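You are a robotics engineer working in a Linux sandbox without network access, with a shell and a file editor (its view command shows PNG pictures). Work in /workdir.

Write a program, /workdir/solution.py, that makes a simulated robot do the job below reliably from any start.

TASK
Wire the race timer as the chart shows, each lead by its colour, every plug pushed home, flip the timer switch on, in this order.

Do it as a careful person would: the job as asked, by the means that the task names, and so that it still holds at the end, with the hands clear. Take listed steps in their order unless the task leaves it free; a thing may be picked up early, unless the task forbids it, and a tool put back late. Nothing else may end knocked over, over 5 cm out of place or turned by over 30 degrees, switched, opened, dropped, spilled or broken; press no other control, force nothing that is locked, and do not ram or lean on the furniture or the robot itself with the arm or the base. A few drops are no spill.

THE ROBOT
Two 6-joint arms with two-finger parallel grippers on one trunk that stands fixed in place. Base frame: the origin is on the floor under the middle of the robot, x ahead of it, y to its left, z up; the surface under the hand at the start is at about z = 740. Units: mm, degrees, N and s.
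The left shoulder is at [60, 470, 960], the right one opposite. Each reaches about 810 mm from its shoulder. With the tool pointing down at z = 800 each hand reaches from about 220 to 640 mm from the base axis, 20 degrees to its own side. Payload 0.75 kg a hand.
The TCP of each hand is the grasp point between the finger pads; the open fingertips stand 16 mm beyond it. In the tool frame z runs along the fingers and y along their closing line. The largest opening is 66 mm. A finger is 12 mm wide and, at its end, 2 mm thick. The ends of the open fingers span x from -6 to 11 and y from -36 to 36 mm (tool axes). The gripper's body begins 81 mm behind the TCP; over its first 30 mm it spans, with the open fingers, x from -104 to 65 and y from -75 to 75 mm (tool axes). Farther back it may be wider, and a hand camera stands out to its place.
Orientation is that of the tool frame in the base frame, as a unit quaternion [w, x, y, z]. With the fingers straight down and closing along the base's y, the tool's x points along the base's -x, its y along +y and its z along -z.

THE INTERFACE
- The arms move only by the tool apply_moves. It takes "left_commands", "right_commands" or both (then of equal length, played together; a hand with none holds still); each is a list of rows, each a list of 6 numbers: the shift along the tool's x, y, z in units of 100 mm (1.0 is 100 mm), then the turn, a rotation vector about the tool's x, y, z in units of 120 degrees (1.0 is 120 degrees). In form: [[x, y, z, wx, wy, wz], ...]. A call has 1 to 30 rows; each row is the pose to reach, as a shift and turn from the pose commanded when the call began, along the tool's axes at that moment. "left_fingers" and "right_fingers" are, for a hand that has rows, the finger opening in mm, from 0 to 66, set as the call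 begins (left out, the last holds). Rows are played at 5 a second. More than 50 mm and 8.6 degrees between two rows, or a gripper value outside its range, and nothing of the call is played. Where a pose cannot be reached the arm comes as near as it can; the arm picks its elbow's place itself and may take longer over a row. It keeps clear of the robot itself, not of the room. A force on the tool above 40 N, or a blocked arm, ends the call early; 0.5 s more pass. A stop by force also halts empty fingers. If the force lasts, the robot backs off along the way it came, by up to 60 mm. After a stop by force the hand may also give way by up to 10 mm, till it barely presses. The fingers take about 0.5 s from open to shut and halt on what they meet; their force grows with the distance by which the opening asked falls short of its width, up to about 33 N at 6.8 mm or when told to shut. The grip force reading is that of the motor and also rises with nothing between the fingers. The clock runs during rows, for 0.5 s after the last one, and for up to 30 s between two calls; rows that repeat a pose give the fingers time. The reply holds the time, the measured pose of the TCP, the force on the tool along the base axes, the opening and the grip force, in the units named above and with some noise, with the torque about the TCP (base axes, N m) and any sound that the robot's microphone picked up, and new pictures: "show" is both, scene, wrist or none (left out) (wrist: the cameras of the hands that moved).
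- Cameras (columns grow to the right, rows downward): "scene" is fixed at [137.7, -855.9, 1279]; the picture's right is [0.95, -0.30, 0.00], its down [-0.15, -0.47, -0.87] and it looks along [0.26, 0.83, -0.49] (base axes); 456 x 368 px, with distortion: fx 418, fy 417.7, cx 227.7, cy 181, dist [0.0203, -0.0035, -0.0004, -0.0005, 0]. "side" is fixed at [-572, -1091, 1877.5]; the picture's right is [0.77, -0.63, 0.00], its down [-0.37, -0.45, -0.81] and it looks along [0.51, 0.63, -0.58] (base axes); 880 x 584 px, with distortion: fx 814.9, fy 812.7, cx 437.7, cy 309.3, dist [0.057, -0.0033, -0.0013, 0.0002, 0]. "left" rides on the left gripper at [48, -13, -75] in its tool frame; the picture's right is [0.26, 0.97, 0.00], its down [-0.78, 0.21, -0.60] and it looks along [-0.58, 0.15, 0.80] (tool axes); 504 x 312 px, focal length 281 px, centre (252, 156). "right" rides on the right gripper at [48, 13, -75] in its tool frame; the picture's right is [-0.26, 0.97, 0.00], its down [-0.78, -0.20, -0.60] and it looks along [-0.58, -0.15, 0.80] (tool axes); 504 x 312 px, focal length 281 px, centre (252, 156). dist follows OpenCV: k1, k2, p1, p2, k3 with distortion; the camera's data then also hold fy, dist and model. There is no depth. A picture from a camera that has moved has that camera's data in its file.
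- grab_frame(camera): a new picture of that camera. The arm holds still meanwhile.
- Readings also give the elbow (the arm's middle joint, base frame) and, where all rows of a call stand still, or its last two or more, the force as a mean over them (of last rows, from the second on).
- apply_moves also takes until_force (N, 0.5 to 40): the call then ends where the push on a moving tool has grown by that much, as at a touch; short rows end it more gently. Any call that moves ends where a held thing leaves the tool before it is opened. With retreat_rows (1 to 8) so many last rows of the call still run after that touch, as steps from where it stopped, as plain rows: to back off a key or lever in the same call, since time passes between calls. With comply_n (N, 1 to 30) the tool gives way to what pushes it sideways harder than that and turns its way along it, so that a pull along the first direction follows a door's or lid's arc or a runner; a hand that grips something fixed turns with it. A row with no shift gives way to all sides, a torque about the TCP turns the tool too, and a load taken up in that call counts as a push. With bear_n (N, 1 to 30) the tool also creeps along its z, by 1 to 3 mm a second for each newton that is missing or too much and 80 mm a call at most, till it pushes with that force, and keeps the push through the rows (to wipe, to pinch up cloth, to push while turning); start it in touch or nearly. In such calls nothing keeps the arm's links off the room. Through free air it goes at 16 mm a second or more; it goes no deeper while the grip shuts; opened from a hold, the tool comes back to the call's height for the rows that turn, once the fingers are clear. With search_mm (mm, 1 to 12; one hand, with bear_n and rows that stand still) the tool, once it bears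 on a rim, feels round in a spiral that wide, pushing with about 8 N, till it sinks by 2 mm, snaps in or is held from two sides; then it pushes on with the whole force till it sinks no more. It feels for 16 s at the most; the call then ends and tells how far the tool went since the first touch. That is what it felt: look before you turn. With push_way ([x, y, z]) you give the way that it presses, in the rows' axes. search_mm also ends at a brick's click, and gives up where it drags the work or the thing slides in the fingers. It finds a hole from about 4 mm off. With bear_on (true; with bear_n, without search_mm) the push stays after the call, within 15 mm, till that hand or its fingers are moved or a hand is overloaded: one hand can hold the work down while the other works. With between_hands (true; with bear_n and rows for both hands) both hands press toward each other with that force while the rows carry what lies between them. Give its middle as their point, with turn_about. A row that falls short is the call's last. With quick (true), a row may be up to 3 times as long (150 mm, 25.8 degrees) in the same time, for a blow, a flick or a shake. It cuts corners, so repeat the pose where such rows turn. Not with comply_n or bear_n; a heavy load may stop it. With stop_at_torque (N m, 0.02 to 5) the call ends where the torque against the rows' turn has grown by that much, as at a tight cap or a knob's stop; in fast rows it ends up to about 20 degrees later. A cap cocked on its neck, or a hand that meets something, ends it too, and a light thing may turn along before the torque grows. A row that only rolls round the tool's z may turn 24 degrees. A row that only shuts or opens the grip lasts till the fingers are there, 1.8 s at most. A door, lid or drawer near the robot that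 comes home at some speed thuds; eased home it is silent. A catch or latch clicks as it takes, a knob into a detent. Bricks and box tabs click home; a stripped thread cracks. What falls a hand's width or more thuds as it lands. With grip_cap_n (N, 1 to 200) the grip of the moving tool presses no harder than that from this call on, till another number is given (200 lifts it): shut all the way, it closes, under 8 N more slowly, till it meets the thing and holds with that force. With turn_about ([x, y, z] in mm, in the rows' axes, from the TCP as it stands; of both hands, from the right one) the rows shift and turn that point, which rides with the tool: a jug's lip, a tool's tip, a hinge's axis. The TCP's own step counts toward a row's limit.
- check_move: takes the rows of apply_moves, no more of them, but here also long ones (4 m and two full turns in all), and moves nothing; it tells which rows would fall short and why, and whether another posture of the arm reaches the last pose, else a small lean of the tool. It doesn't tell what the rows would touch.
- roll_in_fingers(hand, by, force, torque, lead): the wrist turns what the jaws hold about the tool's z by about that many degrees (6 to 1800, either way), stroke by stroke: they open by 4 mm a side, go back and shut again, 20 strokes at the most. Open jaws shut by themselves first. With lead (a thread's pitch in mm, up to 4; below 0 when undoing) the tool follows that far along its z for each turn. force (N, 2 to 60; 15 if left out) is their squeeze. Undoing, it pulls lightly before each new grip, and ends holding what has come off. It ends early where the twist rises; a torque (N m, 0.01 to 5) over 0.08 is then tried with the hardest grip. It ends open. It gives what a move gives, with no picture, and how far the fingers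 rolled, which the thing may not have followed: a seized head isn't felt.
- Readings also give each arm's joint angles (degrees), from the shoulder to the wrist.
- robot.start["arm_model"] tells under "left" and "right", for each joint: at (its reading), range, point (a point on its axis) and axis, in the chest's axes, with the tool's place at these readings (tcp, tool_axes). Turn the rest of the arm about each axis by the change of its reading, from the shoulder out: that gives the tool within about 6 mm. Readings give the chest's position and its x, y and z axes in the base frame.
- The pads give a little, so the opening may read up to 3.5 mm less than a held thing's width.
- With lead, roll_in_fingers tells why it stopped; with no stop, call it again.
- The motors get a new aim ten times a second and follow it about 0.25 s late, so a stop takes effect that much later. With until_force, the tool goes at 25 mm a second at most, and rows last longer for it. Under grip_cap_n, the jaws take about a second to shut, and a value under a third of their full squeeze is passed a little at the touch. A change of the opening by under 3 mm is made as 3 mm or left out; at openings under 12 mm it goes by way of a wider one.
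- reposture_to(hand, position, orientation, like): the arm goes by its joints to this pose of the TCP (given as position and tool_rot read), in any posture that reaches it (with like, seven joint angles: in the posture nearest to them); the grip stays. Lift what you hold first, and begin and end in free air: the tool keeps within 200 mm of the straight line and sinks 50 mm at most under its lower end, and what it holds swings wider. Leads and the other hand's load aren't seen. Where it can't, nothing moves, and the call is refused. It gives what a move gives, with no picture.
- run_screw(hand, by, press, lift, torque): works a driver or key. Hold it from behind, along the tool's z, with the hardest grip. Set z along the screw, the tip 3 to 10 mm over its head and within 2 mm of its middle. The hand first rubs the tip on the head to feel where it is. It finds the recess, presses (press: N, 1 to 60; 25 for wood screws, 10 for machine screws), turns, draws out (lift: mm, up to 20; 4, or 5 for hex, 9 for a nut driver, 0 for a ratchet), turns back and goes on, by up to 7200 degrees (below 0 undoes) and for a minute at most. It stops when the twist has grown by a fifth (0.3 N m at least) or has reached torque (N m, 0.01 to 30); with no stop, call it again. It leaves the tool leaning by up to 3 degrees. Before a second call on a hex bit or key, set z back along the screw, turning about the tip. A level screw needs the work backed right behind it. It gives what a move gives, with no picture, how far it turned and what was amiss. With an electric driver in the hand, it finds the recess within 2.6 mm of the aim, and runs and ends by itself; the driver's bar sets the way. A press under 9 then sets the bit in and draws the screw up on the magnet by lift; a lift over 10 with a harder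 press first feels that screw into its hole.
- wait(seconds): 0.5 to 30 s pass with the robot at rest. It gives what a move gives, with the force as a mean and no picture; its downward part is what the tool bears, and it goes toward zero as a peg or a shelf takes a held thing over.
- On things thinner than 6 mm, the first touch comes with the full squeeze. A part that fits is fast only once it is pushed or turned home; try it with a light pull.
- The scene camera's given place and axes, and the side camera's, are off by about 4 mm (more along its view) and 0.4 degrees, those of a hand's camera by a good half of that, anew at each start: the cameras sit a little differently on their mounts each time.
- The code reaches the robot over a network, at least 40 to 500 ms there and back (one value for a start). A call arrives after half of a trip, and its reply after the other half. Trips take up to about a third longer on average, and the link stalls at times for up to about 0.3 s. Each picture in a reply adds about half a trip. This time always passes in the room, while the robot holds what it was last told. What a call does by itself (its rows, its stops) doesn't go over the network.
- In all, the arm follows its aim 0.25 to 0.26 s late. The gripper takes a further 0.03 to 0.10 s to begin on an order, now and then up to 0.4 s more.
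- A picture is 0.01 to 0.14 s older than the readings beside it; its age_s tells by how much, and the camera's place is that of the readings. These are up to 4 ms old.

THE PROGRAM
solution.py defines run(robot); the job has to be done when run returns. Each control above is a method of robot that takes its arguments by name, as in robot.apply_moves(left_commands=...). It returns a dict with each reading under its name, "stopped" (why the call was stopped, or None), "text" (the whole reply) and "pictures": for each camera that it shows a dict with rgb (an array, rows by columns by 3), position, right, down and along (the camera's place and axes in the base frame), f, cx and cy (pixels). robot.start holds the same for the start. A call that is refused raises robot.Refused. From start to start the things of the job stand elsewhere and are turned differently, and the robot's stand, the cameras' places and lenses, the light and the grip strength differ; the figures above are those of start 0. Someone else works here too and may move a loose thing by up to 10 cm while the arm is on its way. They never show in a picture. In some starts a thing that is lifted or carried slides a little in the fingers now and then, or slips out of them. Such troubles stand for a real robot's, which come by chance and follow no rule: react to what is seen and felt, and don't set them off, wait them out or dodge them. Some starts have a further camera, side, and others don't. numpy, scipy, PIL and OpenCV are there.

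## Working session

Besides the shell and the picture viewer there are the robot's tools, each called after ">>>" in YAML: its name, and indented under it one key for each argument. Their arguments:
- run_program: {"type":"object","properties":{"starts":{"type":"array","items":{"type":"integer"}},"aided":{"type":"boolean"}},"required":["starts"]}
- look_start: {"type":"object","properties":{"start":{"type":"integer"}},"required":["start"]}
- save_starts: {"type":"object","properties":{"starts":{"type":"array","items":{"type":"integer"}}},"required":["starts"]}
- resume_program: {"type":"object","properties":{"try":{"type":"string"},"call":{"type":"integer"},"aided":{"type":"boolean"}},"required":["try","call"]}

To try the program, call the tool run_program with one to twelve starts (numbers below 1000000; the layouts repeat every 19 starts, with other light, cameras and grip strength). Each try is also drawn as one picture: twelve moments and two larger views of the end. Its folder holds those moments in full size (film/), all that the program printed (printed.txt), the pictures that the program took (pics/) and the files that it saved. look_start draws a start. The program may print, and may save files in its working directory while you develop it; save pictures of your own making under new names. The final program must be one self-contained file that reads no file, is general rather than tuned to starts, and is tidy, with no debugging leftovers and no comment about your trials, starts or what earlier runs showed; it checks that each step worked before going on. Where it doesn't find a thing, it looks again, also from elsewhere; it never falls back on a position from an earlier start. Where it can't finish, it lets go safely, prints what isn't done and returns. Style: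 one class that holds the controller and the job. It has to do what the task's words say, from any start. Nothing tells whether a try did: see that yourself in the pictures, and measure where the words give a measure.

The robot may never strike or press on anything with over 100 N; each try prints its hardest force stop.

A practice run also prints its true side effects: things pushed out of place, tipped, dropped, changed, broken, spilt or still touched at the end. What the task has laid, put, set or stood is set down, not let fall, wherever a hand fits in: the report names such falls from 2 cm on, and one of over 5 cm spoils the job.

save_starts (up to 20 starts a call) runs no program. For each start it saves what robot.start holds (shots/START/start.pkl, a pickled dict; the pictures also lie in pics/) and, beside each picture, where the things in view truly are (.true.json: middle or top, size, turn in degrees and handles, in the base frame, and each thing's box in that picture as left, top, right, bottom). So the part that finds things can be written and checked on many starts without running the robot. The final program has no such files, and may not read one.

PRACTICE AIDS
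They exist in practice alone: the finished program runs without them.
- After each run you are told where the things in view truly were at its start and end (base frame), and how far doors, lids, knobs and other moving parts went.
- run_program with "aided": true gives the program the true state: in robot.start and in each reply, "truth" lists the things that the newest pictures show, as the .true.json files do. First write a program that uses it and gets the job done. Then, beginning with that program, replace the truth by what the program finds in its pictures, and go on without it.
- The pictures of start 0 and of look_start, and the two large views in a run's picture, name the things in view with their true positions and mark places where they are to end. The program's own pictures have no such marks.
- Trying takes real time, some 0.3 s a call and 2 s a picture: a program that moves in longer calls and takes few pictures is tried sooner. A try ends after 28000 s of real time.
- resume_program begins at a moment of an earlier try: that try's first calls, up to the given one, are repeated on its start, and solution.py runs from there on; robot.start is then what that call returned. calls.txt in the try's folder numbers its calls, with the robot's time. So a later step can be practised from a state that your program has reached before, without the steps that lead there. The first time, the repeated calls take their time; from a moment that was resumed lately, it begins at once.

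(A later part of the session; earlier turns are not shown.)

```bash
cd /workdir && cp solution.py tmp/resume_stub_117.py && cp old/solution_032.py solution.py && cat parts/g_job.py
```

```text
    # ------------------------------------------------------------ taking and putting down

    def correct_grip(self, tool, plug):
        """Note how a plug sits in the fingers; these centre it and set its heading."""
        step = offset(np.eye(4), inverse(tool @ self.grip) @ plug)
        self.grip = self.grip @ nudge(np.eye(4), step * (1, 0, 1, 0, 1, 0))

    def measure_grip(self, view):
        """Find how the plug sits in the fingers. Gives whether it was seen there."""
        bare = dict(view, hidden=np.zeros_like(view["hidden"]))
        plug, fitting = measure_plug(bare, self.held, view["tool"] @ self.grip, HELD_SPREADS)
        if fitting > 0.45:
            self.correct_grip(view["tool"], plug)
        return fitting > 0.45

    def locate(self, hand, plug):
        """Look at a plug from close by, and give its pose."""
        stations = [lying(plug["pose"]) @ heading_pose((0, 0, 0), swing) @ tool_pose((-back, 0, 85), 0, tilt)
                    for swing in (0, -20, 20, -40, 40)
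                    for back, tilt in ((27, 0), (45, 10), (10, -10), (65, 20), (-10, -20))]
        self.travel(hand, [min(stations, key=lambda tool: round(self.strain(hand, tool, 66) / 3))], 100, fingers=66)
        view, _, plugs = self.look(hand)
        near = [seen["pose"] for seen in plugs if same_plug(seen, plug) and seen["colour"] == plug["colour"]
                and abs(wrap(heading_of(seen["pose"]) - heading_of(plug["pose"]))) < 40]
        found, fitting = measure_plug(view, plug["colour"], lying((near + [plug["pose"]])[0]), CLOSE_SPREADS)
        if not near and fitting < 0.8:
            raise RuntimeError("the %s plug is not where it was seen" % plug["colour"])
        return lying(found)

    def pick(self, move):
        """Take a plug off the table by the sides of its body."""
        hand, colour, hold = move["hand"], move["plug"]["colour"], hold_pose(move["tilt"], move["lean"])
        width = PLUGS[colour][0]
        self.use(hand)
        plug = self.locate(hand, move["plug"])
        self.run_up(hand, shifted(plug @ hold, z=20), -UP, 40, fingers=width + 16)
        closer, fitting = measure_plug(self.view(hand, 3), colour, plug, CLOSE_SPREADS)
        if fitting < 0.45:
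            raise RuntimeError("the %s plug is not under the fingers" % colour)
        plug, gap = lying(closer), 16 if move["plug"]["crowding"] < 0.5 else 11
        self.run_up(hand, shifted(plug @ hold, z=-3), -UP, 40, fingers=width + gap, free=False)
        self.relax(hand)
        rise = (self.tool(hand) - plug @ hold)[2, 3]
        if rise > 7:
            raise RuntimeError("the fingers came down on something at the %s plug" % colour)
        self.grip = inverse(hold_pose(move["tilt"]))
        self.correct_grip(self.tool(hand), shifted(plug, z=min(0, rise)))
        if not self.set_fingers(hand, 0) or abs(self.opening(hand) - width) > 3:
            self.set_fingers(hand, 0)
        if width > BODY_HEIGHT and abs(self.opening(hand) - (BODY_HEIGHT - 1.2)) < 1.5:
            self.tip_over(hand, colour)
            raise RuntimeError("the %s plug stood on its narrow side" % colour)
        widest = width + 0.6 + 0.1 * abs(move["lean"])
        if widest < self.opening(hand) < width + 5:
            self.square_grip(hand, colour)
        if not width - 3 < self.opening(hand) < widest:
            raise RuntimeError("the fingers shut to %.1f mm on the %s plug" % (self.opening(hand), colour))
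        self.held, self.refuge = colour, spot_of(plug)
        self.shift(hand, (CARRY_HEIGHT - BODY_HEIGHT / 2) * UP)
        if not self.measure_grip(self.view(hand)):
            raise RuntimeError("the %s plug does not sit well in the fingers" % colour)

    def sits_well(self, socket):
        """Whether the fingers hold enough of the plug, and leave room for it to go home."""
        x, _, z = place(inverse(self.grip), (TIP_REAR, 0, TIP_DEPTH))
        return x > -12 and z < -1 and hand_clearance(OBSTACLES, home_pose(socket) @ inverse(self.grip), 13) > 1

    def roll_over(self, hand, colour):
        """Set a plug down rolled to one side, to the other the next time, and open the fingers. Gives its pose."""
        start, options = way_out(spot_of(self.held_plug(hand))), []
        for x, swing, roll in itertools.product((start[0], -150), (0, -30, 30), (-42, 42)):
            plug = heading_pose((x, start[1], 13), start[2] + swing, 0, roll)
            tool = plug @ inverse(self.grip)
            cost = self.strain(hand, tool, 22) + self.clutter(colour, plug[None, :2, 3]) / 2
            cost += excess(abs(self.rough_angles(hand, tool) - self.angles(hand)).max(), 90, 15)
            cost += abs(swing) / 40 + abs(x - start[0]) / 60 + 4 * (roll * self.tipping > 0)
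            options.append((cost, roll, plug))
        _, self.tipping, plug = min(options, key=lambda option: option[0])
        self.shift(hand, 25 * UP)
        self.carry(hand, [shifted(plug, z=22)])
        self.run_up(hand, plug @ inverse(self.grip), -UP, 22, free=False)
        self.relax(hand)
        self.set_fingers(hand, max(BODY_HEIGHT + 8, self.opening(hand) + 5))
        return plug

    def tip_over(self, hand, colour):
        """Lay a plug that is held by its wide sides down on one of these."""
        plug = self.roll_over(hand, colour)
        self.shift(hand, -35 * np.sign(self.tipping) * lying(plug)[:3, 1] + 6 * UP, 8)
        self.shift(hand, 60 * UP, 15)

    def square_grip(self, hand, colour):
        """Change from the edges of a plug to its sides, where its twisted cord keeps it standing on an edge.

        Let go in rolled fingers, it springs back and so faces them. These take it by its top,
        come upright, and slide down it, open too little to let it roll.
        """
        plug = lying(self.roll_over(hand, colour))
        self.set_fingers(hand, 0)
        self.shift(hand, 25 * UP)
        self.carry(hand, [shifted(plug, z=25)])
        self.run_up(hand, shifted(plug @ inverse(self.grip), z=-3), -UP, 25, free=False)
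        self.set_fingers(hand, PLUGS[colour][0] + 3)
        self.relax(hand)
        self.set_fingers(hand, 0)

    def carry(self, hand, plugs):
        """Take the held plug through poses; rather than turn the long way round, the wrist falls a little short."""
        tools, roll = [], self.angles(hand)[5]
        for plug in plugs:
            wanted = self.rough_angles(hand, plug @ inverse(self.grip))[5]
            onward = roll + wrap(wanted - roll)
            roll = np.clip(onward, -170, 170) if abs(onward) < 200 else wanted
            tools.append(plug @ inverse(self.grip) @ pose(axes=about(2, roll - wanted)))
        self.travel(hand, tools, min(tool[2, 3] for tool in tools), 22)

    def held_plug(self, hand):
        return self.tool(hand) @ self.grip

    def disturb(self, cord):
        """Note that the held lead comes to lie so. It, and any lead that it touches, has to be looked at again."""
        self.cords[self.held], self.moved_at[self.held] = cord, self.reply["clock"]
        for colour, other in self.cords.items():
            if distance_from(resample(other, 60), cord).min() < 20:
                self.forget(colour)

    def hoist(self, hand, cord):
        """Peel the held lead off the table until it hangs free."""
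        start, shares = way_out(spot_of(self.held_plug(hand))), np.array([0.5, 0.25, 0, -0.25])
        points = np.c_[start[:2] + np.outer(shares, cord[-1] - start[:2]), np.full(4, hoist_height(self.held))]
        top, _ = self.aloft(hand, self.grip, points, start[2], 6 * (0.5 - shares))
        self.carry(hand, [spot_pose(start, CARRY_HEIGHT + 30), top])

    def lay(self, hand, lane):
        """Let the hanging lead come to rest over the far end of a lane, then let it down along that."""
        plugs, _ = self.laying(hand, self.grip, self.held, lane)
        self.refuge = lane
        self.layings[self.held] += 1
        self.carry(hand, plugs[:1])
        self.take(hand, self.robot.wait(seconds=2.0))
        self.carry(hand, plugs[1:])

    def put_down(self, hand, spot):
        self.carry(hand, [spot_pose(spot, CARRY_HEIGHT - 15)])
        self.run_up(hand, shifted(spot_pose(spot) @ inverse(self.grip), z=-2), -UP, 35, free=False)
        self.relax(hand)
        colour, self.held = self.held, None
        self.set_fingers(hand, PLUGS[colour][0] + 13)
        self.shift(hand, 60 * UP, 15)

    # ------------------------------------------------------------ plugging in

    def tip(self, hand):
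        return place(self.held_plug(hand), tip_of(self.held))

    def bring_tip(self, hand, tip, free):
        self.run_up(hand, plug_at(self.held, tip) @ inverse(self.grip), INWARD, 22, free=free)

    def sight_socket(self, hand, socket):
        """Measure the held plug and its socket in one picture. Gives whether each of them was seen."""
        view = self.view(hand, 1)
        return self.measure_grip(view), socket in (self.take_bearings(view) or ())

    def line_up(self, hand, socket):
        """Bring the plug to rest a little way before its socket."""
        before, misses = socket_place(socket) - 16 * INWARD, 0
        for _ in range(4):
            self.bring_tip(hand, before, True)
            plug_seen, socket_seen = self.sight_socket(hand, socket)
            misses = 0 if plug_seen else misses + 1
            if misses == 2 or self.opening(hand) < 8 or not self.sits_well(socket):
                raise RuntimeError("the %s plug has slipped in the fingers" % self.held)
            if plug_seen and socket_seen and np.linalg.norm(self.tip(hand) - before) < 4:
                return

    def feel_face(self, hand, socket):
        """Touch the box below the socket, as one camera does not tell well how far off it is.

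        Gives where the tip is believed to be when it is truly at the socket's mouth.
        """
        hole = socket_place(socket)
        for depth in (6, 12):
            self.bring_tip(hand, hole + (depth, 0, -5 - HOLES[self.held][1]), False)
            felt, sight = self.tip(hand)[0], hole - (self.tool(hand) @ self.mounts[hand])[:3, 3]
            if felt < depth - 2.5:
                self.shift(hand, -12 * INWARD)
                return hole + felt * sight / sight[0]
        raise RuntimeError("the plug did not touch the box below the %s socket" % socket)

    def push(self, hand, mouth):
        """Push the plug on with a growing force. Gives whether its pin went in, and whether it snapped home.

        The joints' friction takes up much of a steady push, so the plug is rocked about its tip meanwhile.
        """
        point, lift = place(self.grip, tip_of(self.held)), 0.0
        for force in PUSH_FORCES:
            plug = plug_at(self.held, mouth + (self.tip(hand)[0] - mouth[0]) * INWARD)
            level = self.neutral_aim(hand, self.solve(hand, plug @ inverse(self.grip)))
            pivot = pose(place(level, point))
            rocked = [pivot @ pose(axes=turn(self.in_base(vector))) @ inverse(pivot) @ level for vector in ROCKING]
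            moved = self.play(hand, [self.loaded(hand, aim, point, (force, 0, lift)) for aim in rocked])
            depth, sunk = self.tip(hand)[0] - mouth[0], mouth[2] - self.held_plug(hand)[2, 3]
            snapped, entered = "snap" in self.reply["text"], depth > 3.2
            slipping = abs(sunk) > 5 or depth > PLUGS[self.held][1] + 3
            if snapped or slipping or not moved or (force > PUSH_FORCES[0] and not entered):
                break
            lift += sunk
        self.relax(hand)
        return entered, snapped

    def release_at(self, hand, socket):
        colour, self.held = self.held, None
        self.set_fingers(hand, PLUGS[colour][0] + 12)
        self.shift(hand, (-15, 0, 45))
        self.filled.add(socket)

    def back_off(self, hand):
        """Draw the plug back from its socket, unless that holds it fast. Gives whether it came."""
        start = self.tip(hand)[0]
        self.shift(hand, -14 * INWARD, 6)
        if self.tip(hand)[0] > start - 5:
            self.relax(hand)
            return False
        self.shift(hand, -14 * INWARD)
        return True

    def insert(self, hand, socket):
        """Put the held plug into its socket and push it home. A miss turns it in the fingers, and a jam more so."""
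        colour = self.held
        for _ in range(2):
            self.line_up(hand, socket)
            aimed = self.feel_face(hand, socket) + np.r_[0, AIMS[self.misses[socket] % len(AIMS)]]
            self.line_up(hand, socket)
            self.bring_tip(hand, aimed + (3, 0.6 * SIDE[hand], 0), False)
            point, aim = place(self.grip, tip_of(colour)), self.holding_aim(hand, INWARD)
            self.play(hand, [self.loaded(hand, aim, point, force * INWARD) for force in (3, 6, 8, 8)])
            entered, snapped = self.push(hand, aimed)
            if snapped or not self.back_off(hand):
                self.release_at(hand, socket)
                if snapped:
                    self.gaps[socket] = 0.0
                else:
                    self.secure(socket)
                return
            self.misses[socket] += 1
            if entered:
                break
        raise RuntimeError("the %s plug did not go home in the %s socket" % (colour, socket))

    def advance(self, move):
        """Make one move with a lead."""
        hand, lane, socket = move["hand"], move["lane"], move["socket"]
        cord = next(cord for plug, cord in self.loose_ends(move["plug"]["colour"]) if plug is move["plug"])
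        self.pick(move)
        if socket and not self.sits_well(socket):
            raise RuntimeError("the %s plug sits too far forward or back in the fingers" % self.held)
        self.disturb(cord)
        if lane is not None:
            self.hoist(hand, cord)
            self.disturb(move["cord"])
            self.lay(hand, lane)
        if socket:
            self.disturb(drawn_cord(move["cord"], socket))
            self.carry(hand, spot_pose(plugging_path(self.refuge, socket), CARRY_HEIGHT))
            if len(self.empty_sockets(self.held)) == 2:
                self.refuge = retreat_spot(self.held)
            self.insert(hand, socket)
        else:
            self.put_down(hand, move.get("spot", lane))

    def let_go(self):
        """After a setback, put back what is held and bring the hand up."""
        hand = self.hand
        with contextlib.suppress(RuntimeError, self.robot.Refused):
            self.relax(hand)
            if self.held and self.opening(hand) > 8:
                self.carry(hand, [spot_pose(way_out(spot_of(self.held_plug(hand))), CARRY_HEIGHT)])
                self.put_down(hand, way_out(self.refuge))
        self.held = None
        with contextlib.suppress(RuntimeError, self.robot.Refused):
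            self.relax(hand)
            self.set_fingers(hand, np.clip(self.opening(hand), 28, 66))
            self.shift(hand, max(0, 90 - self.tool(hand)[2, 3]) * UP, 15)

    def attempt(self, step, *details):
        """Take a step of the job. Gives whether it went without a setback."""
        try:
            step(*details)
        except (RuntimeError, ValueError, self.robot.Refused) as setback:
            print("Setback:", setback)
            self.let_go()
            return False
        return True

    def wire(self):
        """Make moves until every socket is filled, or nothing is left to try."""
        for _ in range(MOST_MOVES):
            if not self.waiting() or len(self.failures) >= MOST_FAILURES:
                return
            for colour in self.waiting():
                self.attempt(self.find, colour)
            move = self.next_move()
            if move is None:
                self.searched.clear()
                return
            if not self.attempt(self.advance, move):
                self.failures.append(move)
            self.forget(move["plug"]["colour"])

    # ------------------------------------------------------------ checking, and the switch

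    def easiest_push(self, socket):
        """The hand and the tilt that suit a socket best."""
        return min((cost + 2 * (hand != self.hand), hand, tilt) for hand in HANDS
                   for tilt, cost in zip(TILTS, self.pushes(hand, socket)))[1:]

    def standing_out(self, socket):
        """How far the plug of a socket is from home: infinite if the socket is empty."""
        colour, (hand, tilt) = SOCKETS[socket][1], self.easiest_push(socket)
        home = home_pose(socket)
        self.use(hand)
        for back, rise in ((25, 50), (10, 60), (45, 45)):
            self.travel(hand, [shifted(home @ hold_pose(min(tilt, 20)), x=-back, z=rise)], 95, fingers=50)
            view = self.view(hand, 3)
            self.take_bearings(view)
            plug, fitting = measure_plug(view, colour, shifted(home, x=-2), SEATED_SPREADS)
            if fitting > 0.55:
                return abs(home[0, 3] - plug[0, 3]) + body_half(colour)[1] * abs(plug[1, 0])
            if find_hole(view, view["pose"], socket, 2) is not None:
                return np.inf
        return HOME

    def reseat(self, socket, gap):
        """Take hold of a plug that stands out of its socket, and push it home. Gives how far out it is then."""
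        colour, (hand, tilt) = SOCKETS[socket][1], self.easiest_push(socket)
        tool = plug_at(colour, socket_place(socket) + (PLUGS[colour][1] - gap) * INWARD) @ hold_pose(tilt)
        self.run_up(hand, shifted(tool, z=25), -UP, 30, fingers=PLUGS[colour][0] + 13)
        self.run_up(hand, tool, -UP, 30, free=False)
        self.set_fingers(hand, 0)
        self.held, self.grip, there = colour, inverse(hold_pose(tilt)), self.opening(hand) > 8
        if there:
            self.push(hand, self.tip(hand) * (0, 1, 1))
        self.release_at(hand, socket)
        return self.standing_out(socket) if there else np.inf

    def secure(self, socket):
        """Look at a socket's plug and push it home if in doubt; if it is gone, the socket is empty again."""
        self.filled.add(socket)
        gap = self.standing_out(socket)
        for allowed in (SNUG, HOME):
            if allowed < gap < np.inf:
                gap = self.reseat(socket, gap)
        self.gaps[socket] = gap
        if gap == np.inf:
            self.filled.remove(socket)
            self.forget(SOCKETS[socket][1])

    def inspect(self):
        for socket in sorted(SOCKETS, key=lambda name: -SIDE[self.hand] * SOCKETS[name][0]):
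            self.attempt(self.secure, socket)

    def unwired(self):
        return [name for name in SOCKETS if self.gaps[name] > HOME]

    def look_at_switch(self, hand):
        for x, y, z, tilt in ((-60, 0, 125, 25), (-40, 15, 140, 30), (-90, -15, 130, 20)):
            self.travel(hand, [tool_pose((x, SWITCH_ON + y, z), 0, tilt)], 120, fingers=66)
            view = self.view(hand, 3)
            knob = find_knob(view) if self.take_bearings(view) is not None else None
            if knob is not None:
                return knob
        raise RuntimeError("the switch is not in sight")

    def switch_on(self):
        """Set the open fingers down round the switch's knob and slide it over with one of them."""
        options = []
        for hand, heading, tilt in itertools.product(HANDS, (0, 10, 20), (20, 28, 36, 44, 52)):
            tool = tool_pose((0, 0, 0), -SIDE[hand] * heading, tilt)
            tool[:3, 3] = (SWITCH_X - 2, SWITCH_ON, SWITCH_HEIGHT) - place(tool, (TIP_REAR, 0, TIP_DEPTH))
            options.append((self.strain(hand, shifted(tool, y=15, z=25), 32) + heading / 15 + tilt / 30, hand, tool))
        _, hand, tool = min(options, key=lambda option: option[0])
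        self.use(hand)
        knob = self.look_at_switch(hand)
        for most in (8, 12, 16, 16):
            if knob < SWITCH_ON + 2:
                break
            self.travel(hand, [shifted(tool, y=knob - SWITCH_ON, z=45)], 125)
            self.run_up(hand, shifted(tool, y=knob - SWITCH_ON, z=25), -UP, 25, fingers=32)
            self.run_up(hand, shifted(tool, y=knob - SWITCH_ON), -UP, 25, free=False)
            self.shift(hand, (0, SWITCH_ON - knob - 10, 0), 5)
            aim = self.aims[hand]
            for force in range(2, most + 1, 2):
                self.play(hand, [self.loaded(hand, aim, (0, 0, 10), (0, -force, 0))] * 2)
                if self.tool(hand)[1, 3] < tool[1, 3] - 17:
                    break
            self.relax(hand)
            self.shift(hand, (0, 7, 0))
            self.shift(hand, 45 * UP)
            knob = self.look_at_switch(hand)
        self.switched = knob < SWITCH_ON + 2

    def do_job(self):
        if self.attempt(self.calibrate):
            for _ in range(3):
                self.attempt(self.wire)
                self.inspect()
                if not self.unwired():
                    break
        for _ in range(3):
            if not self.unwired() and not self.switched:
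                self.attempt(self.switch_on)
        self.attempt(self.park, self.hand)
        undone = ["plug home in the %s socket" % name for name in self.unwired()]
        undone += [] if self.switched else ["switch on"]
        print("Not done: " + ", ".join(undone) if undone else "All leads are plugged in and the timer is on.")
```

```bash
cd /workdir && cat parts/e_ctl.py
```

```text
# ---------------------------------------------------------------- the controller and the job

# What is unknown about an arm, with its spread: joint offsets, sag under load, play,
# a fixed offset at the tool, and a remainder that holds only near the present posture.
ARM_SPREADS = np.r_[[1.0, 1.0, 1.0, 2.5, 2.5, 3.0], [0.0, 0.1, 0.25, 1.0, 1.0, 0.0],
                    [0.0, 0.2, 0.2, 0.4, 0.4, 0.0], [2.0, 2.0, 2.0, 0.5, 0.5, 0.5],
                    [1.5, 1.5, 1.5, 0.3, 0.3, 0.3]]
BASE_SPREADS = np.array([25.0, 25.0, 3.0, 3.0])
ARM_SLOTS = {"left": slice(4, 34), "right": slice(34, 64)}
# The shares of a run-up's length that are still to go, row by row.
RUN_UP = (1, 1, 0.8, 0.6, 0.45, 0.3, 0.2, 0.1, 0.04, 0, 0)
# How far each joint moves in a run-up at the least, so that its friction is overcome.
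LEAST_RUN = np.array([1.6, 1.5, 2.0, 1.5, 1.5, 0.0])
UP, INWARD = np.array([0.0, 0.0, 1.0]), np.array([1.0, 0.0, 0.0])
# From where the left hand looks at the boxes, as x, y, z, heading and tilt; the right does so in mirror image.
BEARING_STATIONS = ((-130, 40, 150, -10, 20), (-110, 100, 130, -50, 20), (-110, 230, 130, 0, 30),
                    (-130, 180, 140, 35, 20), (-170, 80, 140, -10, 20), (-150, 10, 120, -15, 25),
                    (-160, 150, 150, -30, 15), (-140, 250, 130, -20, 25))
# From where it looks down at the table, as y.
TABLE_STATIONS = (470, 350, 230, 110, 0)
# Places at which it looks for a plug that is not where it should be.
SEARCH_PLACES = np.array([*itertools.product((-100, -215), range(-480, 481, 160)),
                          *itertools.product((20, 140), (-490, 490))], float)
# The tilts and sideways leans of the fingers on a plug, and the turns and upward pitches of a hoisted plug.
TILTS, LEANS = np.array([8, 14, 20, 28, 36]), np.array([0, -10, 10, -18, 18])
HOLDS = np.array([hold_pose(tilt) for tilt in TILTS])
SWINGS = np.array(list(itertools.product((0, -20, 20, -45, 45, -70, 70, -100, 100, -130, 130), (0, 15, 30, 45))))
# The quality from which a sighting of a plug is trusted.
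SURE = 0.8
# How far out a plug may be measured to stand before it is pushed again, and to count as home after that.
SNUG, HOME = 1.6, 2.5
MOST_MOVES, MOST_FAILURES, MOST_LAYINGS = 36, 12, 5
# The forces of a push in N, and the turns through which the plug is rocked under each of them.
PUSH_FORCES = (10, 14, 18, 21, 24)
ROCKING = 2.5 * np.array([(0, math.sin(phase), math.cos(phase)) for phase in np.arange(9) * np.pi / 4]
                         + [(0, 0, 0)] * 2)
# How far beside and above its socket's middle a plug is aimed, try by try.
AIMS = np.array([(0, 0), (0, -1.8), (0, 0), (0, 1.8), (0, -1.8), (0, 0), (1.8, 0), (-1.8, 0), (0, 1.8)]) - (0, 0.4)


class RaceTimerJob:
    """Keeps track of where the hands truly are, moves them, and does the job."""

    def __init__(self, robot):
        self.robot = robot
        self.reply = robot.start
        self.shoulders = {hand: np.add(robot.start["arm_model"][hand]["point"][1], self.reply["chest position"])
                          for hand in HANDS}
        self.base = np.eye(4)
        self.errors = np.zeros(64)
        self.covariance = np.diag(np.r_[BASE_SPREADS, ARM_SPREADS, ARM_SPREADS] ** 2) + 1e-8 * np.eye(64)
        self.given_mounts = {hand: inverse(self.reading(hand)) @ make_view(self.reply["pictures"][hand])["pose"]
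                             for hand in HANDS}
        self.mounts = dict(self.given_mounts)
        self.aims = {hand: self.reading(hand) for hand in HANDS}
        self.runs = {}
        self.hand = "left"
        self.filled = set()
        self.gaps = dict.fromkeys(SOCKETS, np.inf)
        self.misses = dict.fromkeys(SOCKETS, 0)
        self.loose = []
        self.cords = {}
        self.ends = {}
        self.searched = set()
        self.cut = {}
        self.moved_at = dict.fromkeys(PLUGS, 0.0)
        self.layings = dict.fromkeys(PLUGS, 0)
        self.failures = []
        self.tipping = 1.0
        self.switched = False
        self.held = None
        self.refuge = None
        self.grip = np.eye(4)

    # ------------------------------------------------------------ where the hands are

    def reading(self, hand):
        w, x, y, z = self.reply[hand + "_tool_rot"]
        return pose(self.reply[hand + "_position"], Rotation.from_quat([x, y, z, w]).as_matrix())

    def angles(self, hand, reading=None):
        return backward(self.shoulders[hand], self.reading(hand) if reading is None else reading)

    def opening(self, hand):
        return self.reply[hand + "_gripper_width"]

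    def base_pose(self):
        return heading_pose(self.errors[:3], self.errors[3]) @ self.base

    def in_base(self, vector):
        return self.base_pose()[:3, :3].T @ vector

    def true_tool(self, hand, reading):
        """Where the tool truly is for a reading, and how that depends on the estimated errors."""
        offsets, sag, play, at_tool, remainder = self.errors[ARM_SLOTS[hand]].reshape(5, 6)
        angles = self.angles(hand, reading)
        loads = joint_loads(*forward(self.shoulders[hand], angles))
        leaning = np.tanh(loads / 0.03)
        bent, points, axes = forward(self.shoulders[hand], angles + offsets + sag * loads + play * leaning)
        base = self.base_pose()
        tool = nudge(base @ bent @ nudge(np.eye(4), at_tool), remainder)
        joints = lever(axes @ base[:3, :3].T, tool[:3, 3] - place(base, points))
        jacobian = np.zeros((6, 64))
        jacobian[:3, :3] = np.eye(3)
        jacobian[:, 3:4] = lever([UP], [tool[:3, 3] - self.errors[:3]])
        jacobian[:, ARM_SLOTS[hand]] = np.hstack([joints, joints * loads, joints * leaning,
                                                  np.kron(np.eye(2), tool[:3, :3]), np.eye(6)])
        return tool, jacobian

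    def tool(self, hand):
        return self.true_tool(hand, self.reading(hand))[0]

    def rough_angles(self, hand, target):
        """About the joint readings at which the tool truly is at target."""
        offsets, sag, play = self.errors[ARM_SLOTS[hand]].reshape(5, 6)[:3]
        angles = self.angles(hand, inverse(self.base_pose()) @ target)
        loads = joint_loads(*forward(self.shoulders[hand], angles))
        return angles - offsets - sag * loads - play * np.tanh(loads / 0.03)

    def solve(self, hand, target):
        """The reading at which the tool truly is at target."""
        goal = target
        for _ in range(3):
            reading = forward(self.shoulders[hand], self.rough_angles(hand, goal))[0]
            miss = offset(self.true_tool(hand, reading)[0], target)
            goal = nudge(goal, miss)
        return reading

    def learn(self, jacobian, step, information):
        """Take in a measured step from the expected pose, with the information it carries."""
        spread = self.covariance @ jacobian.T
        gain = spread @ np.linalg.solve(information @ jacobian @ spread + np.eye(len(step)), information)
        self.errors = self.errors + gain @ step
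        self.covariance = self.covariance - gain @ spread.T
        self.covariance = (self.covariance + self.covariance.T) / 2

    def take(self, hand, reply):
        """Make a reply the present state; what was learnt of a posture fades as the arm leaves it."""
        before = self.angles(hand)
        self.reply = reply
        kept = np.exp(-(0.3 + np.linalg.norm(self.angles(hand) - before)) / 150.0)
        slots = np.arange(ARM_SLOTS[hand].stop - 6, ARM_SLOTS[hand].stop)
        self.errors[slots] *= kept
        self.covariance[slots] *= kept
        self.covariance[:, slots] *= kept
        self.covariance[slots, slots] += (1 - kept ** 2) * ARM_SPREADS[-6:] ** 2

    # ------------------------------------------------------------ looking

    def view(self, hand, margin=10):
        """A picture from a hand at rest, posed where that hand is believed to be."""
        view = make_view(self.robot.grab_frame(camera=hand)["pictures"][hand])
        view["hand"], view["reading"] = hand, view["pose"] @ inverse(self.given_mounts[hand])
        shift = (inverse(self.given_mounts[hand]) @ self.mounts[hand])[:3, 3]
        view["hidden"] = finger_mask(hand, self.opening(hand), view["hidden"].shape, margin, shift)
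        self.pose_view(view)
        return view

    def pose_view(self, view):
        """Set a view's pose by the present estimate; gives its dependence on the errors."""
        tool, jacobian = self.true_tool(view["hand"], view["reading"])
        view["tool"], view["pose"] = tool, tool @ self.mounts[view["hand"]]
        jacobian[:3] += np.radians(np.cross(jacobian[3:].T, view["pose"][:3, 3] - tool[:3, 3]).T)
        return jacobian

    def take_bearings(self, view, guesses=None, least_holes=0):
        """Correct the estimate by the boxes in a view. Gives the sockets seen, or None if nothing fits."""
        jacobian = self.pose_view(view)
        noise = np.diag([0.15, 0.15, 0.15, 0.05, 0.05, 0.05]) ** 2
        covariance = jacobian @ self.covariance @ jacobian.T + noise
        reaches = (7, 5, 3, 2, 2) if guesses else (5, 3, 2, 2)
        empty = [name for name in SOCKETS if name not in self.filled]
        fits = [fit_boxes(view, guess, covariance, reaches, empty) for guess in guesses or [np.zeros(6)]]
        step, gained, fitting, sought, holes = max(fits, key=lambda fit: fit[2] / max(1, fit[3]) + 0.06 * len(fit[4]))
        least_fitting = 0.6 * sought if guesses else 0.3 * sought if holes else max(25, 0.5 * sought)
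        if len(holes) < least_holes or fitting < least_fitting:
            return None
        gained = gained + 1e-6 * np.eye(6)
        measured = step + np.linalg.solve(gained, np.linalg.solve(covariance, step))
        self.learn(jacobian, measured, np.linalg.inv(np.linalg.inv(gained) + noise))
        self.pose_view(view)
        return holes

    # ------------------------------------------------------------ moving

    def play(self, hand, aims, fingers=None):
        """Play aims (commanded poses in the base frame) as rows. Gives whether all were played."""
        rows = [self.aims[hand]]
        for aim in aims:
            step = offset(rows[-1], aim)
            count = 1 + int(max(np.linalg.norm(step[:3]) / 45.0, np.linalg.norm(step[3:]) / 8.0))
            rows += [nudge(rows[-1], step * (index + 1) / count) for index in range(count)]
        del rows[0]
        while rows:
            steps = [offset(np.eye(4), inverse(self.aims[hand]) @ row) for row in rows[:30]]
            order = {hand + "_commands": (np.array(steps) / (100, 100, 100, 120, 120, 120)).tolist()}
            if fingers is not None:
                order[hand + "_fingers"] = float(fingers)
            self.take(hand, self.robot.apply_moves(**order))
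            if self.reply["stopped"]:
                self.aims[hand] = self.reading(hand)
                return False
            short = re.search(r"out of reach.*?row (\d+)", self.reply["text"])
            played = int(short.group(1)) if short else len(steps)
            self.aims[hand] = self.renewed_aim(hand) if short else rows[played - 1]
            del rows[:played]
        return True

    def renewed_aim(self, hand):
        """A row that falls short leaves the commanded pose unknown: command the one that holds the tool here."""
        aim = self.neutral_aim(hand, self.reading(hand))
        x, y, z, w = Rotation.from_matrix(aim[:3, :3]).as_quat().tolist()
        with contextlib.suppress(self.robot.Refused):
            self.take(hand, self.robot.reposture_to(hand=hand, position=aim[:3, 3].tolist(), orientation=[w, x, y, z],
                                                    like=self.reply[hand + "_joint angles"]))
        return aim

    def line(self, hand, start, end, pace):
        """Aims that take the tool along a straight line while the wrist's joints turn evenly."""
        first, last = self.angles(hand, start), self.angles(hand, end)
        count = 1 + int(max(np.linalg.norm(end[:3, 3] - start[:3, 3]) / pace, np.abs(last - first).max() / 7.0))
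        aims = []
        for share in np.arange(1, count) / count:
            axes = forward(self.shoulders[hand], first + share * (last - first))[0][:3, :3]
            angles = self.angles(hand, pose(start[:3, 3] + share * (end[:3, 3] - start[:3, 3]), axes))
            angles[1:3] = np.clip(angles[1:3], JOINT_RANGES[1:3, 0] + 2, JOINT_RANGES[1:3, 1] - 2)
            aims.append(forward(self.shoulders[hand], angles)[0])
        return aims + [end]

    def follow(self, hand, readings, fingers=None):
        """Take the tool through readings, leading each joint by what its friction makes it trail."""
        shoulder, before, aims = self.shoulders[hand], self.angles(hand), []
        lag = self.angles(hand, self.aims[hand]) - before
        for angles in [self.angles(hand, reading) for reading in readings]:
            lag = np.clip(lag + 1.5 * (angles - before), *lag_band(shoulder, angles))
            aims.append(forward(shoulder, angles + lag)[0])
            before = angles
        if not self.play(hand, aims + aims[-1:], fingers):
            raise RuntimeError("the %s arm was stopped on its way" % hand)

    def shift(self, hand, step, pace=12.0):
        """Move the tool straight by a step."""
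        end = shifted(self.reading(hand), *self.in_base(step))
        self.follow(hand, self.line(hand, self.reading(hand), end, pace))

    def neutral_aim(self, hand, reading):
        """The aim for a reading when friction pulls neither way."""
        angles = self.angles(hand, reading)
        return forward(self.shoulders[hand], angles + np.mean(lag_band(self.shoulders[hand], angles), 0))[0]

    def relax(self, hand):
        """Stay, but stop pressing on anything."""
        self.play(hand, [self.neutral_aim(hand, self.reading(hand))] * 2)

    def set_fingers(self, hand, opening):
        return self.play(hand, [self.aims[hand]] * 3, opening)

    def plugged_blocks(self):
        return [socket_place(name) + np.array([(-38, -9, -8), (0, 9, 8)]) for name in self.filled]

    def clearance(self, tool, opening):
        return np.minimum(hand_clearance(list(OBSTACLES) + self.plugged_blocks(), tool, opening),
                          hand_clearance(BASE_PLATE, inverse(self.base_pose()) @ tool, opening))

    def travel(self, hand, stops, height, pace=35.0, fingers=None):
        """Take the tool through true poses, between them at no less than a height and clear of the boxes."""
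        opening = max(self.opening(hand), fingers or 0)
        stops = [self.tool(hand)] + list(stops)
        room = min(12.0, min(self.clearance(stop, opening) for stop in stops) - 3.0)
        for level in height + np.arange(0, 200, 20):
            raised = [shifted(stop, z=max(0, level - stop[2, 3])) for stop in stops]
            path = [self.reading(hand)]
            for stop in raised[bool(stops[0][2, 3] > level - 8):] + stops[-1:] * bool(stops[-1][2, 3] < level):
                path += self.line(hand, path[-1], self.solve(hand, stop), pace)
            if all(self.clearance(self.true_tool(hand, reading)[0], opening) > room for reading in path[2:]):
                break
        self.follow(hand, path[1:], fingers)

    def run_up(self, hand, target, way, length, fingers=None, free=True):
        """Come to a true pose along a way on which the joints' friction lags alike each time.

        A run-up through free air measures that lag; the next ones along the same way allow for it.
        A joint that the way hardly moves gets a swing of its own, from the side with more room.
        """
        shoulder, back = self.shoulders[hand], self.in_base(-length * way)
        signs, lag = self.runs.get((hand, tuple(way)), (None, np.zeros(6)))
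        goal = self.angles(hand, self.solve(hand, target)) + lag
        aim = forward(shoulder, goal)[0]
        path = np.array([self.angles(hand, shifted(aim, *(back * share))) for share in RUN_UP])
        if free:
            _, points, axes = forward(shoulder, goal)
            roomier = np.cross(axes, aim[:3, 3] - points)[:, 0] * (TABLE_LOW[0] / 2 - target[0, 3])
            signs = np.sign(np.where(abs(path[0] - goal) > 0.5, path[0] - goal, roomier))
        path += np.outer(ramp(np.array(RUN_UP), 0.3, 1), signs * np.maximum(0, LEAST_RUN - signs * (path[0] - goal)))
        aims = [forward(shoulder, angles)[0] for angles in path]
        if not self.play(hand, self.line(hand, self.aims[hand], aims[0], 15.0) + aims, fingers):
            raise RuntimeError("the %s arm was stopped near its goal" % hand)
        if free:
            self.runs[hand, tuple(way)] = signs, np.clip(goal - self.angles(hand), -3, 3)

    def holding_aim(self, hand, way):
        """The aim that keeps the tool where it is, with the lag of a run-up."""
        return forward(self.shoulders[hand], self.angles(hand) + self.runs[hand, tuple(way)][1])[0]

    def loaded(self, hand, aim, point, force):
        """The aim at which the soft joints leave the tool where it is while a point of it pushes with a force."""
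        angles = self.angles(hand, aim)
        tool, points, axes = forward(self.shoulders[hand], angles)
        torques = np.cross(axes, place(tool, point) - points) @ self.in_base(force) / 1000.0
        return forward(self.shoulders[hand], angles + torques / JOINT_STIFFNESS)[0]

    def rest_pose(self, hand):
        return self.base_pose() @ tool_pose((290, 400 * SIDE[hand], TABLE_HEIGHT + 230), 0, 10)

    def park(self, hand):
        if np.linalg.norm(offset(self.tool(hand), self.rest_pose(hand))[:3]) > 40:
            self.travel(hand, [self.rest_pose(hand)], 130)

    def use(self, hand):
        """Let a hand have the table to itself."""
        if hand != self.hand:
            self.park(self.hand)
        self.hand = hand

    def calibrate(self):
        """Find the boxes, the cameras' true mounts, and how far each arm is from its readings."""
        views = {name: make_view(picture) for name, picture in self.reply["pictures"].items()}
        for hand in HANDS:
            views[hand].update(hidden=finger_mask(hand, 66, views[hand]["hidden"].shape, 8), worth=0.4)
        self.base = inverse(guess_boxes(list(views.values()), TABLE_HEIGHT))
        for hand in HANDS:
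            self.park(hand)
            tips = self.view(hand)
            tips.update(pose=self.given_mounts[hand], hidden=tips["hidden"] & False,
                        even=np.maximum(tips["even"], views[hand]["even"]))
            self.mounts[hand] = shifted(self.given_mounts[hand], *fit_mount(tips))
        for hand in HANDS:
            self.use(hand)
            self.find_boxes(hand)
            self.survey(hand)

    def find_boxes(self, hand):
        """Look at the boxes from one side and another until four views agree."""
        unbiased, fitted, missed = (self.errors.copy(), self.covariance.copy()), 0, 0
        for x, y, z, heading, tilt in 3 * BEARING_STATIONS:
            self.travel(hand, [tool_pose((x, SIDE[hand] * y, z), SIDE[hand] * heading, tilt)], 120)
            view = self.view(hand)
            guesses = search_boxes(view, 5, 2) if fitted else search_boxes(view, 14, 4)
            found = self.take_bearings(view, guesses, 1 if fitted else 2) is not None
            fitted, missed = fitted + found, missed + (fitted > 0 and not found)
            if fitted == 4:
                return
            if missed > 2 * fitted:
                (self.errors, self.covariance), fitted, missed = map(np.copy, unbiased), 0, 0
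        if fitted < 2:
            raise RuntimeError("the %s hand's camera did not find the boxes" % hand)
```

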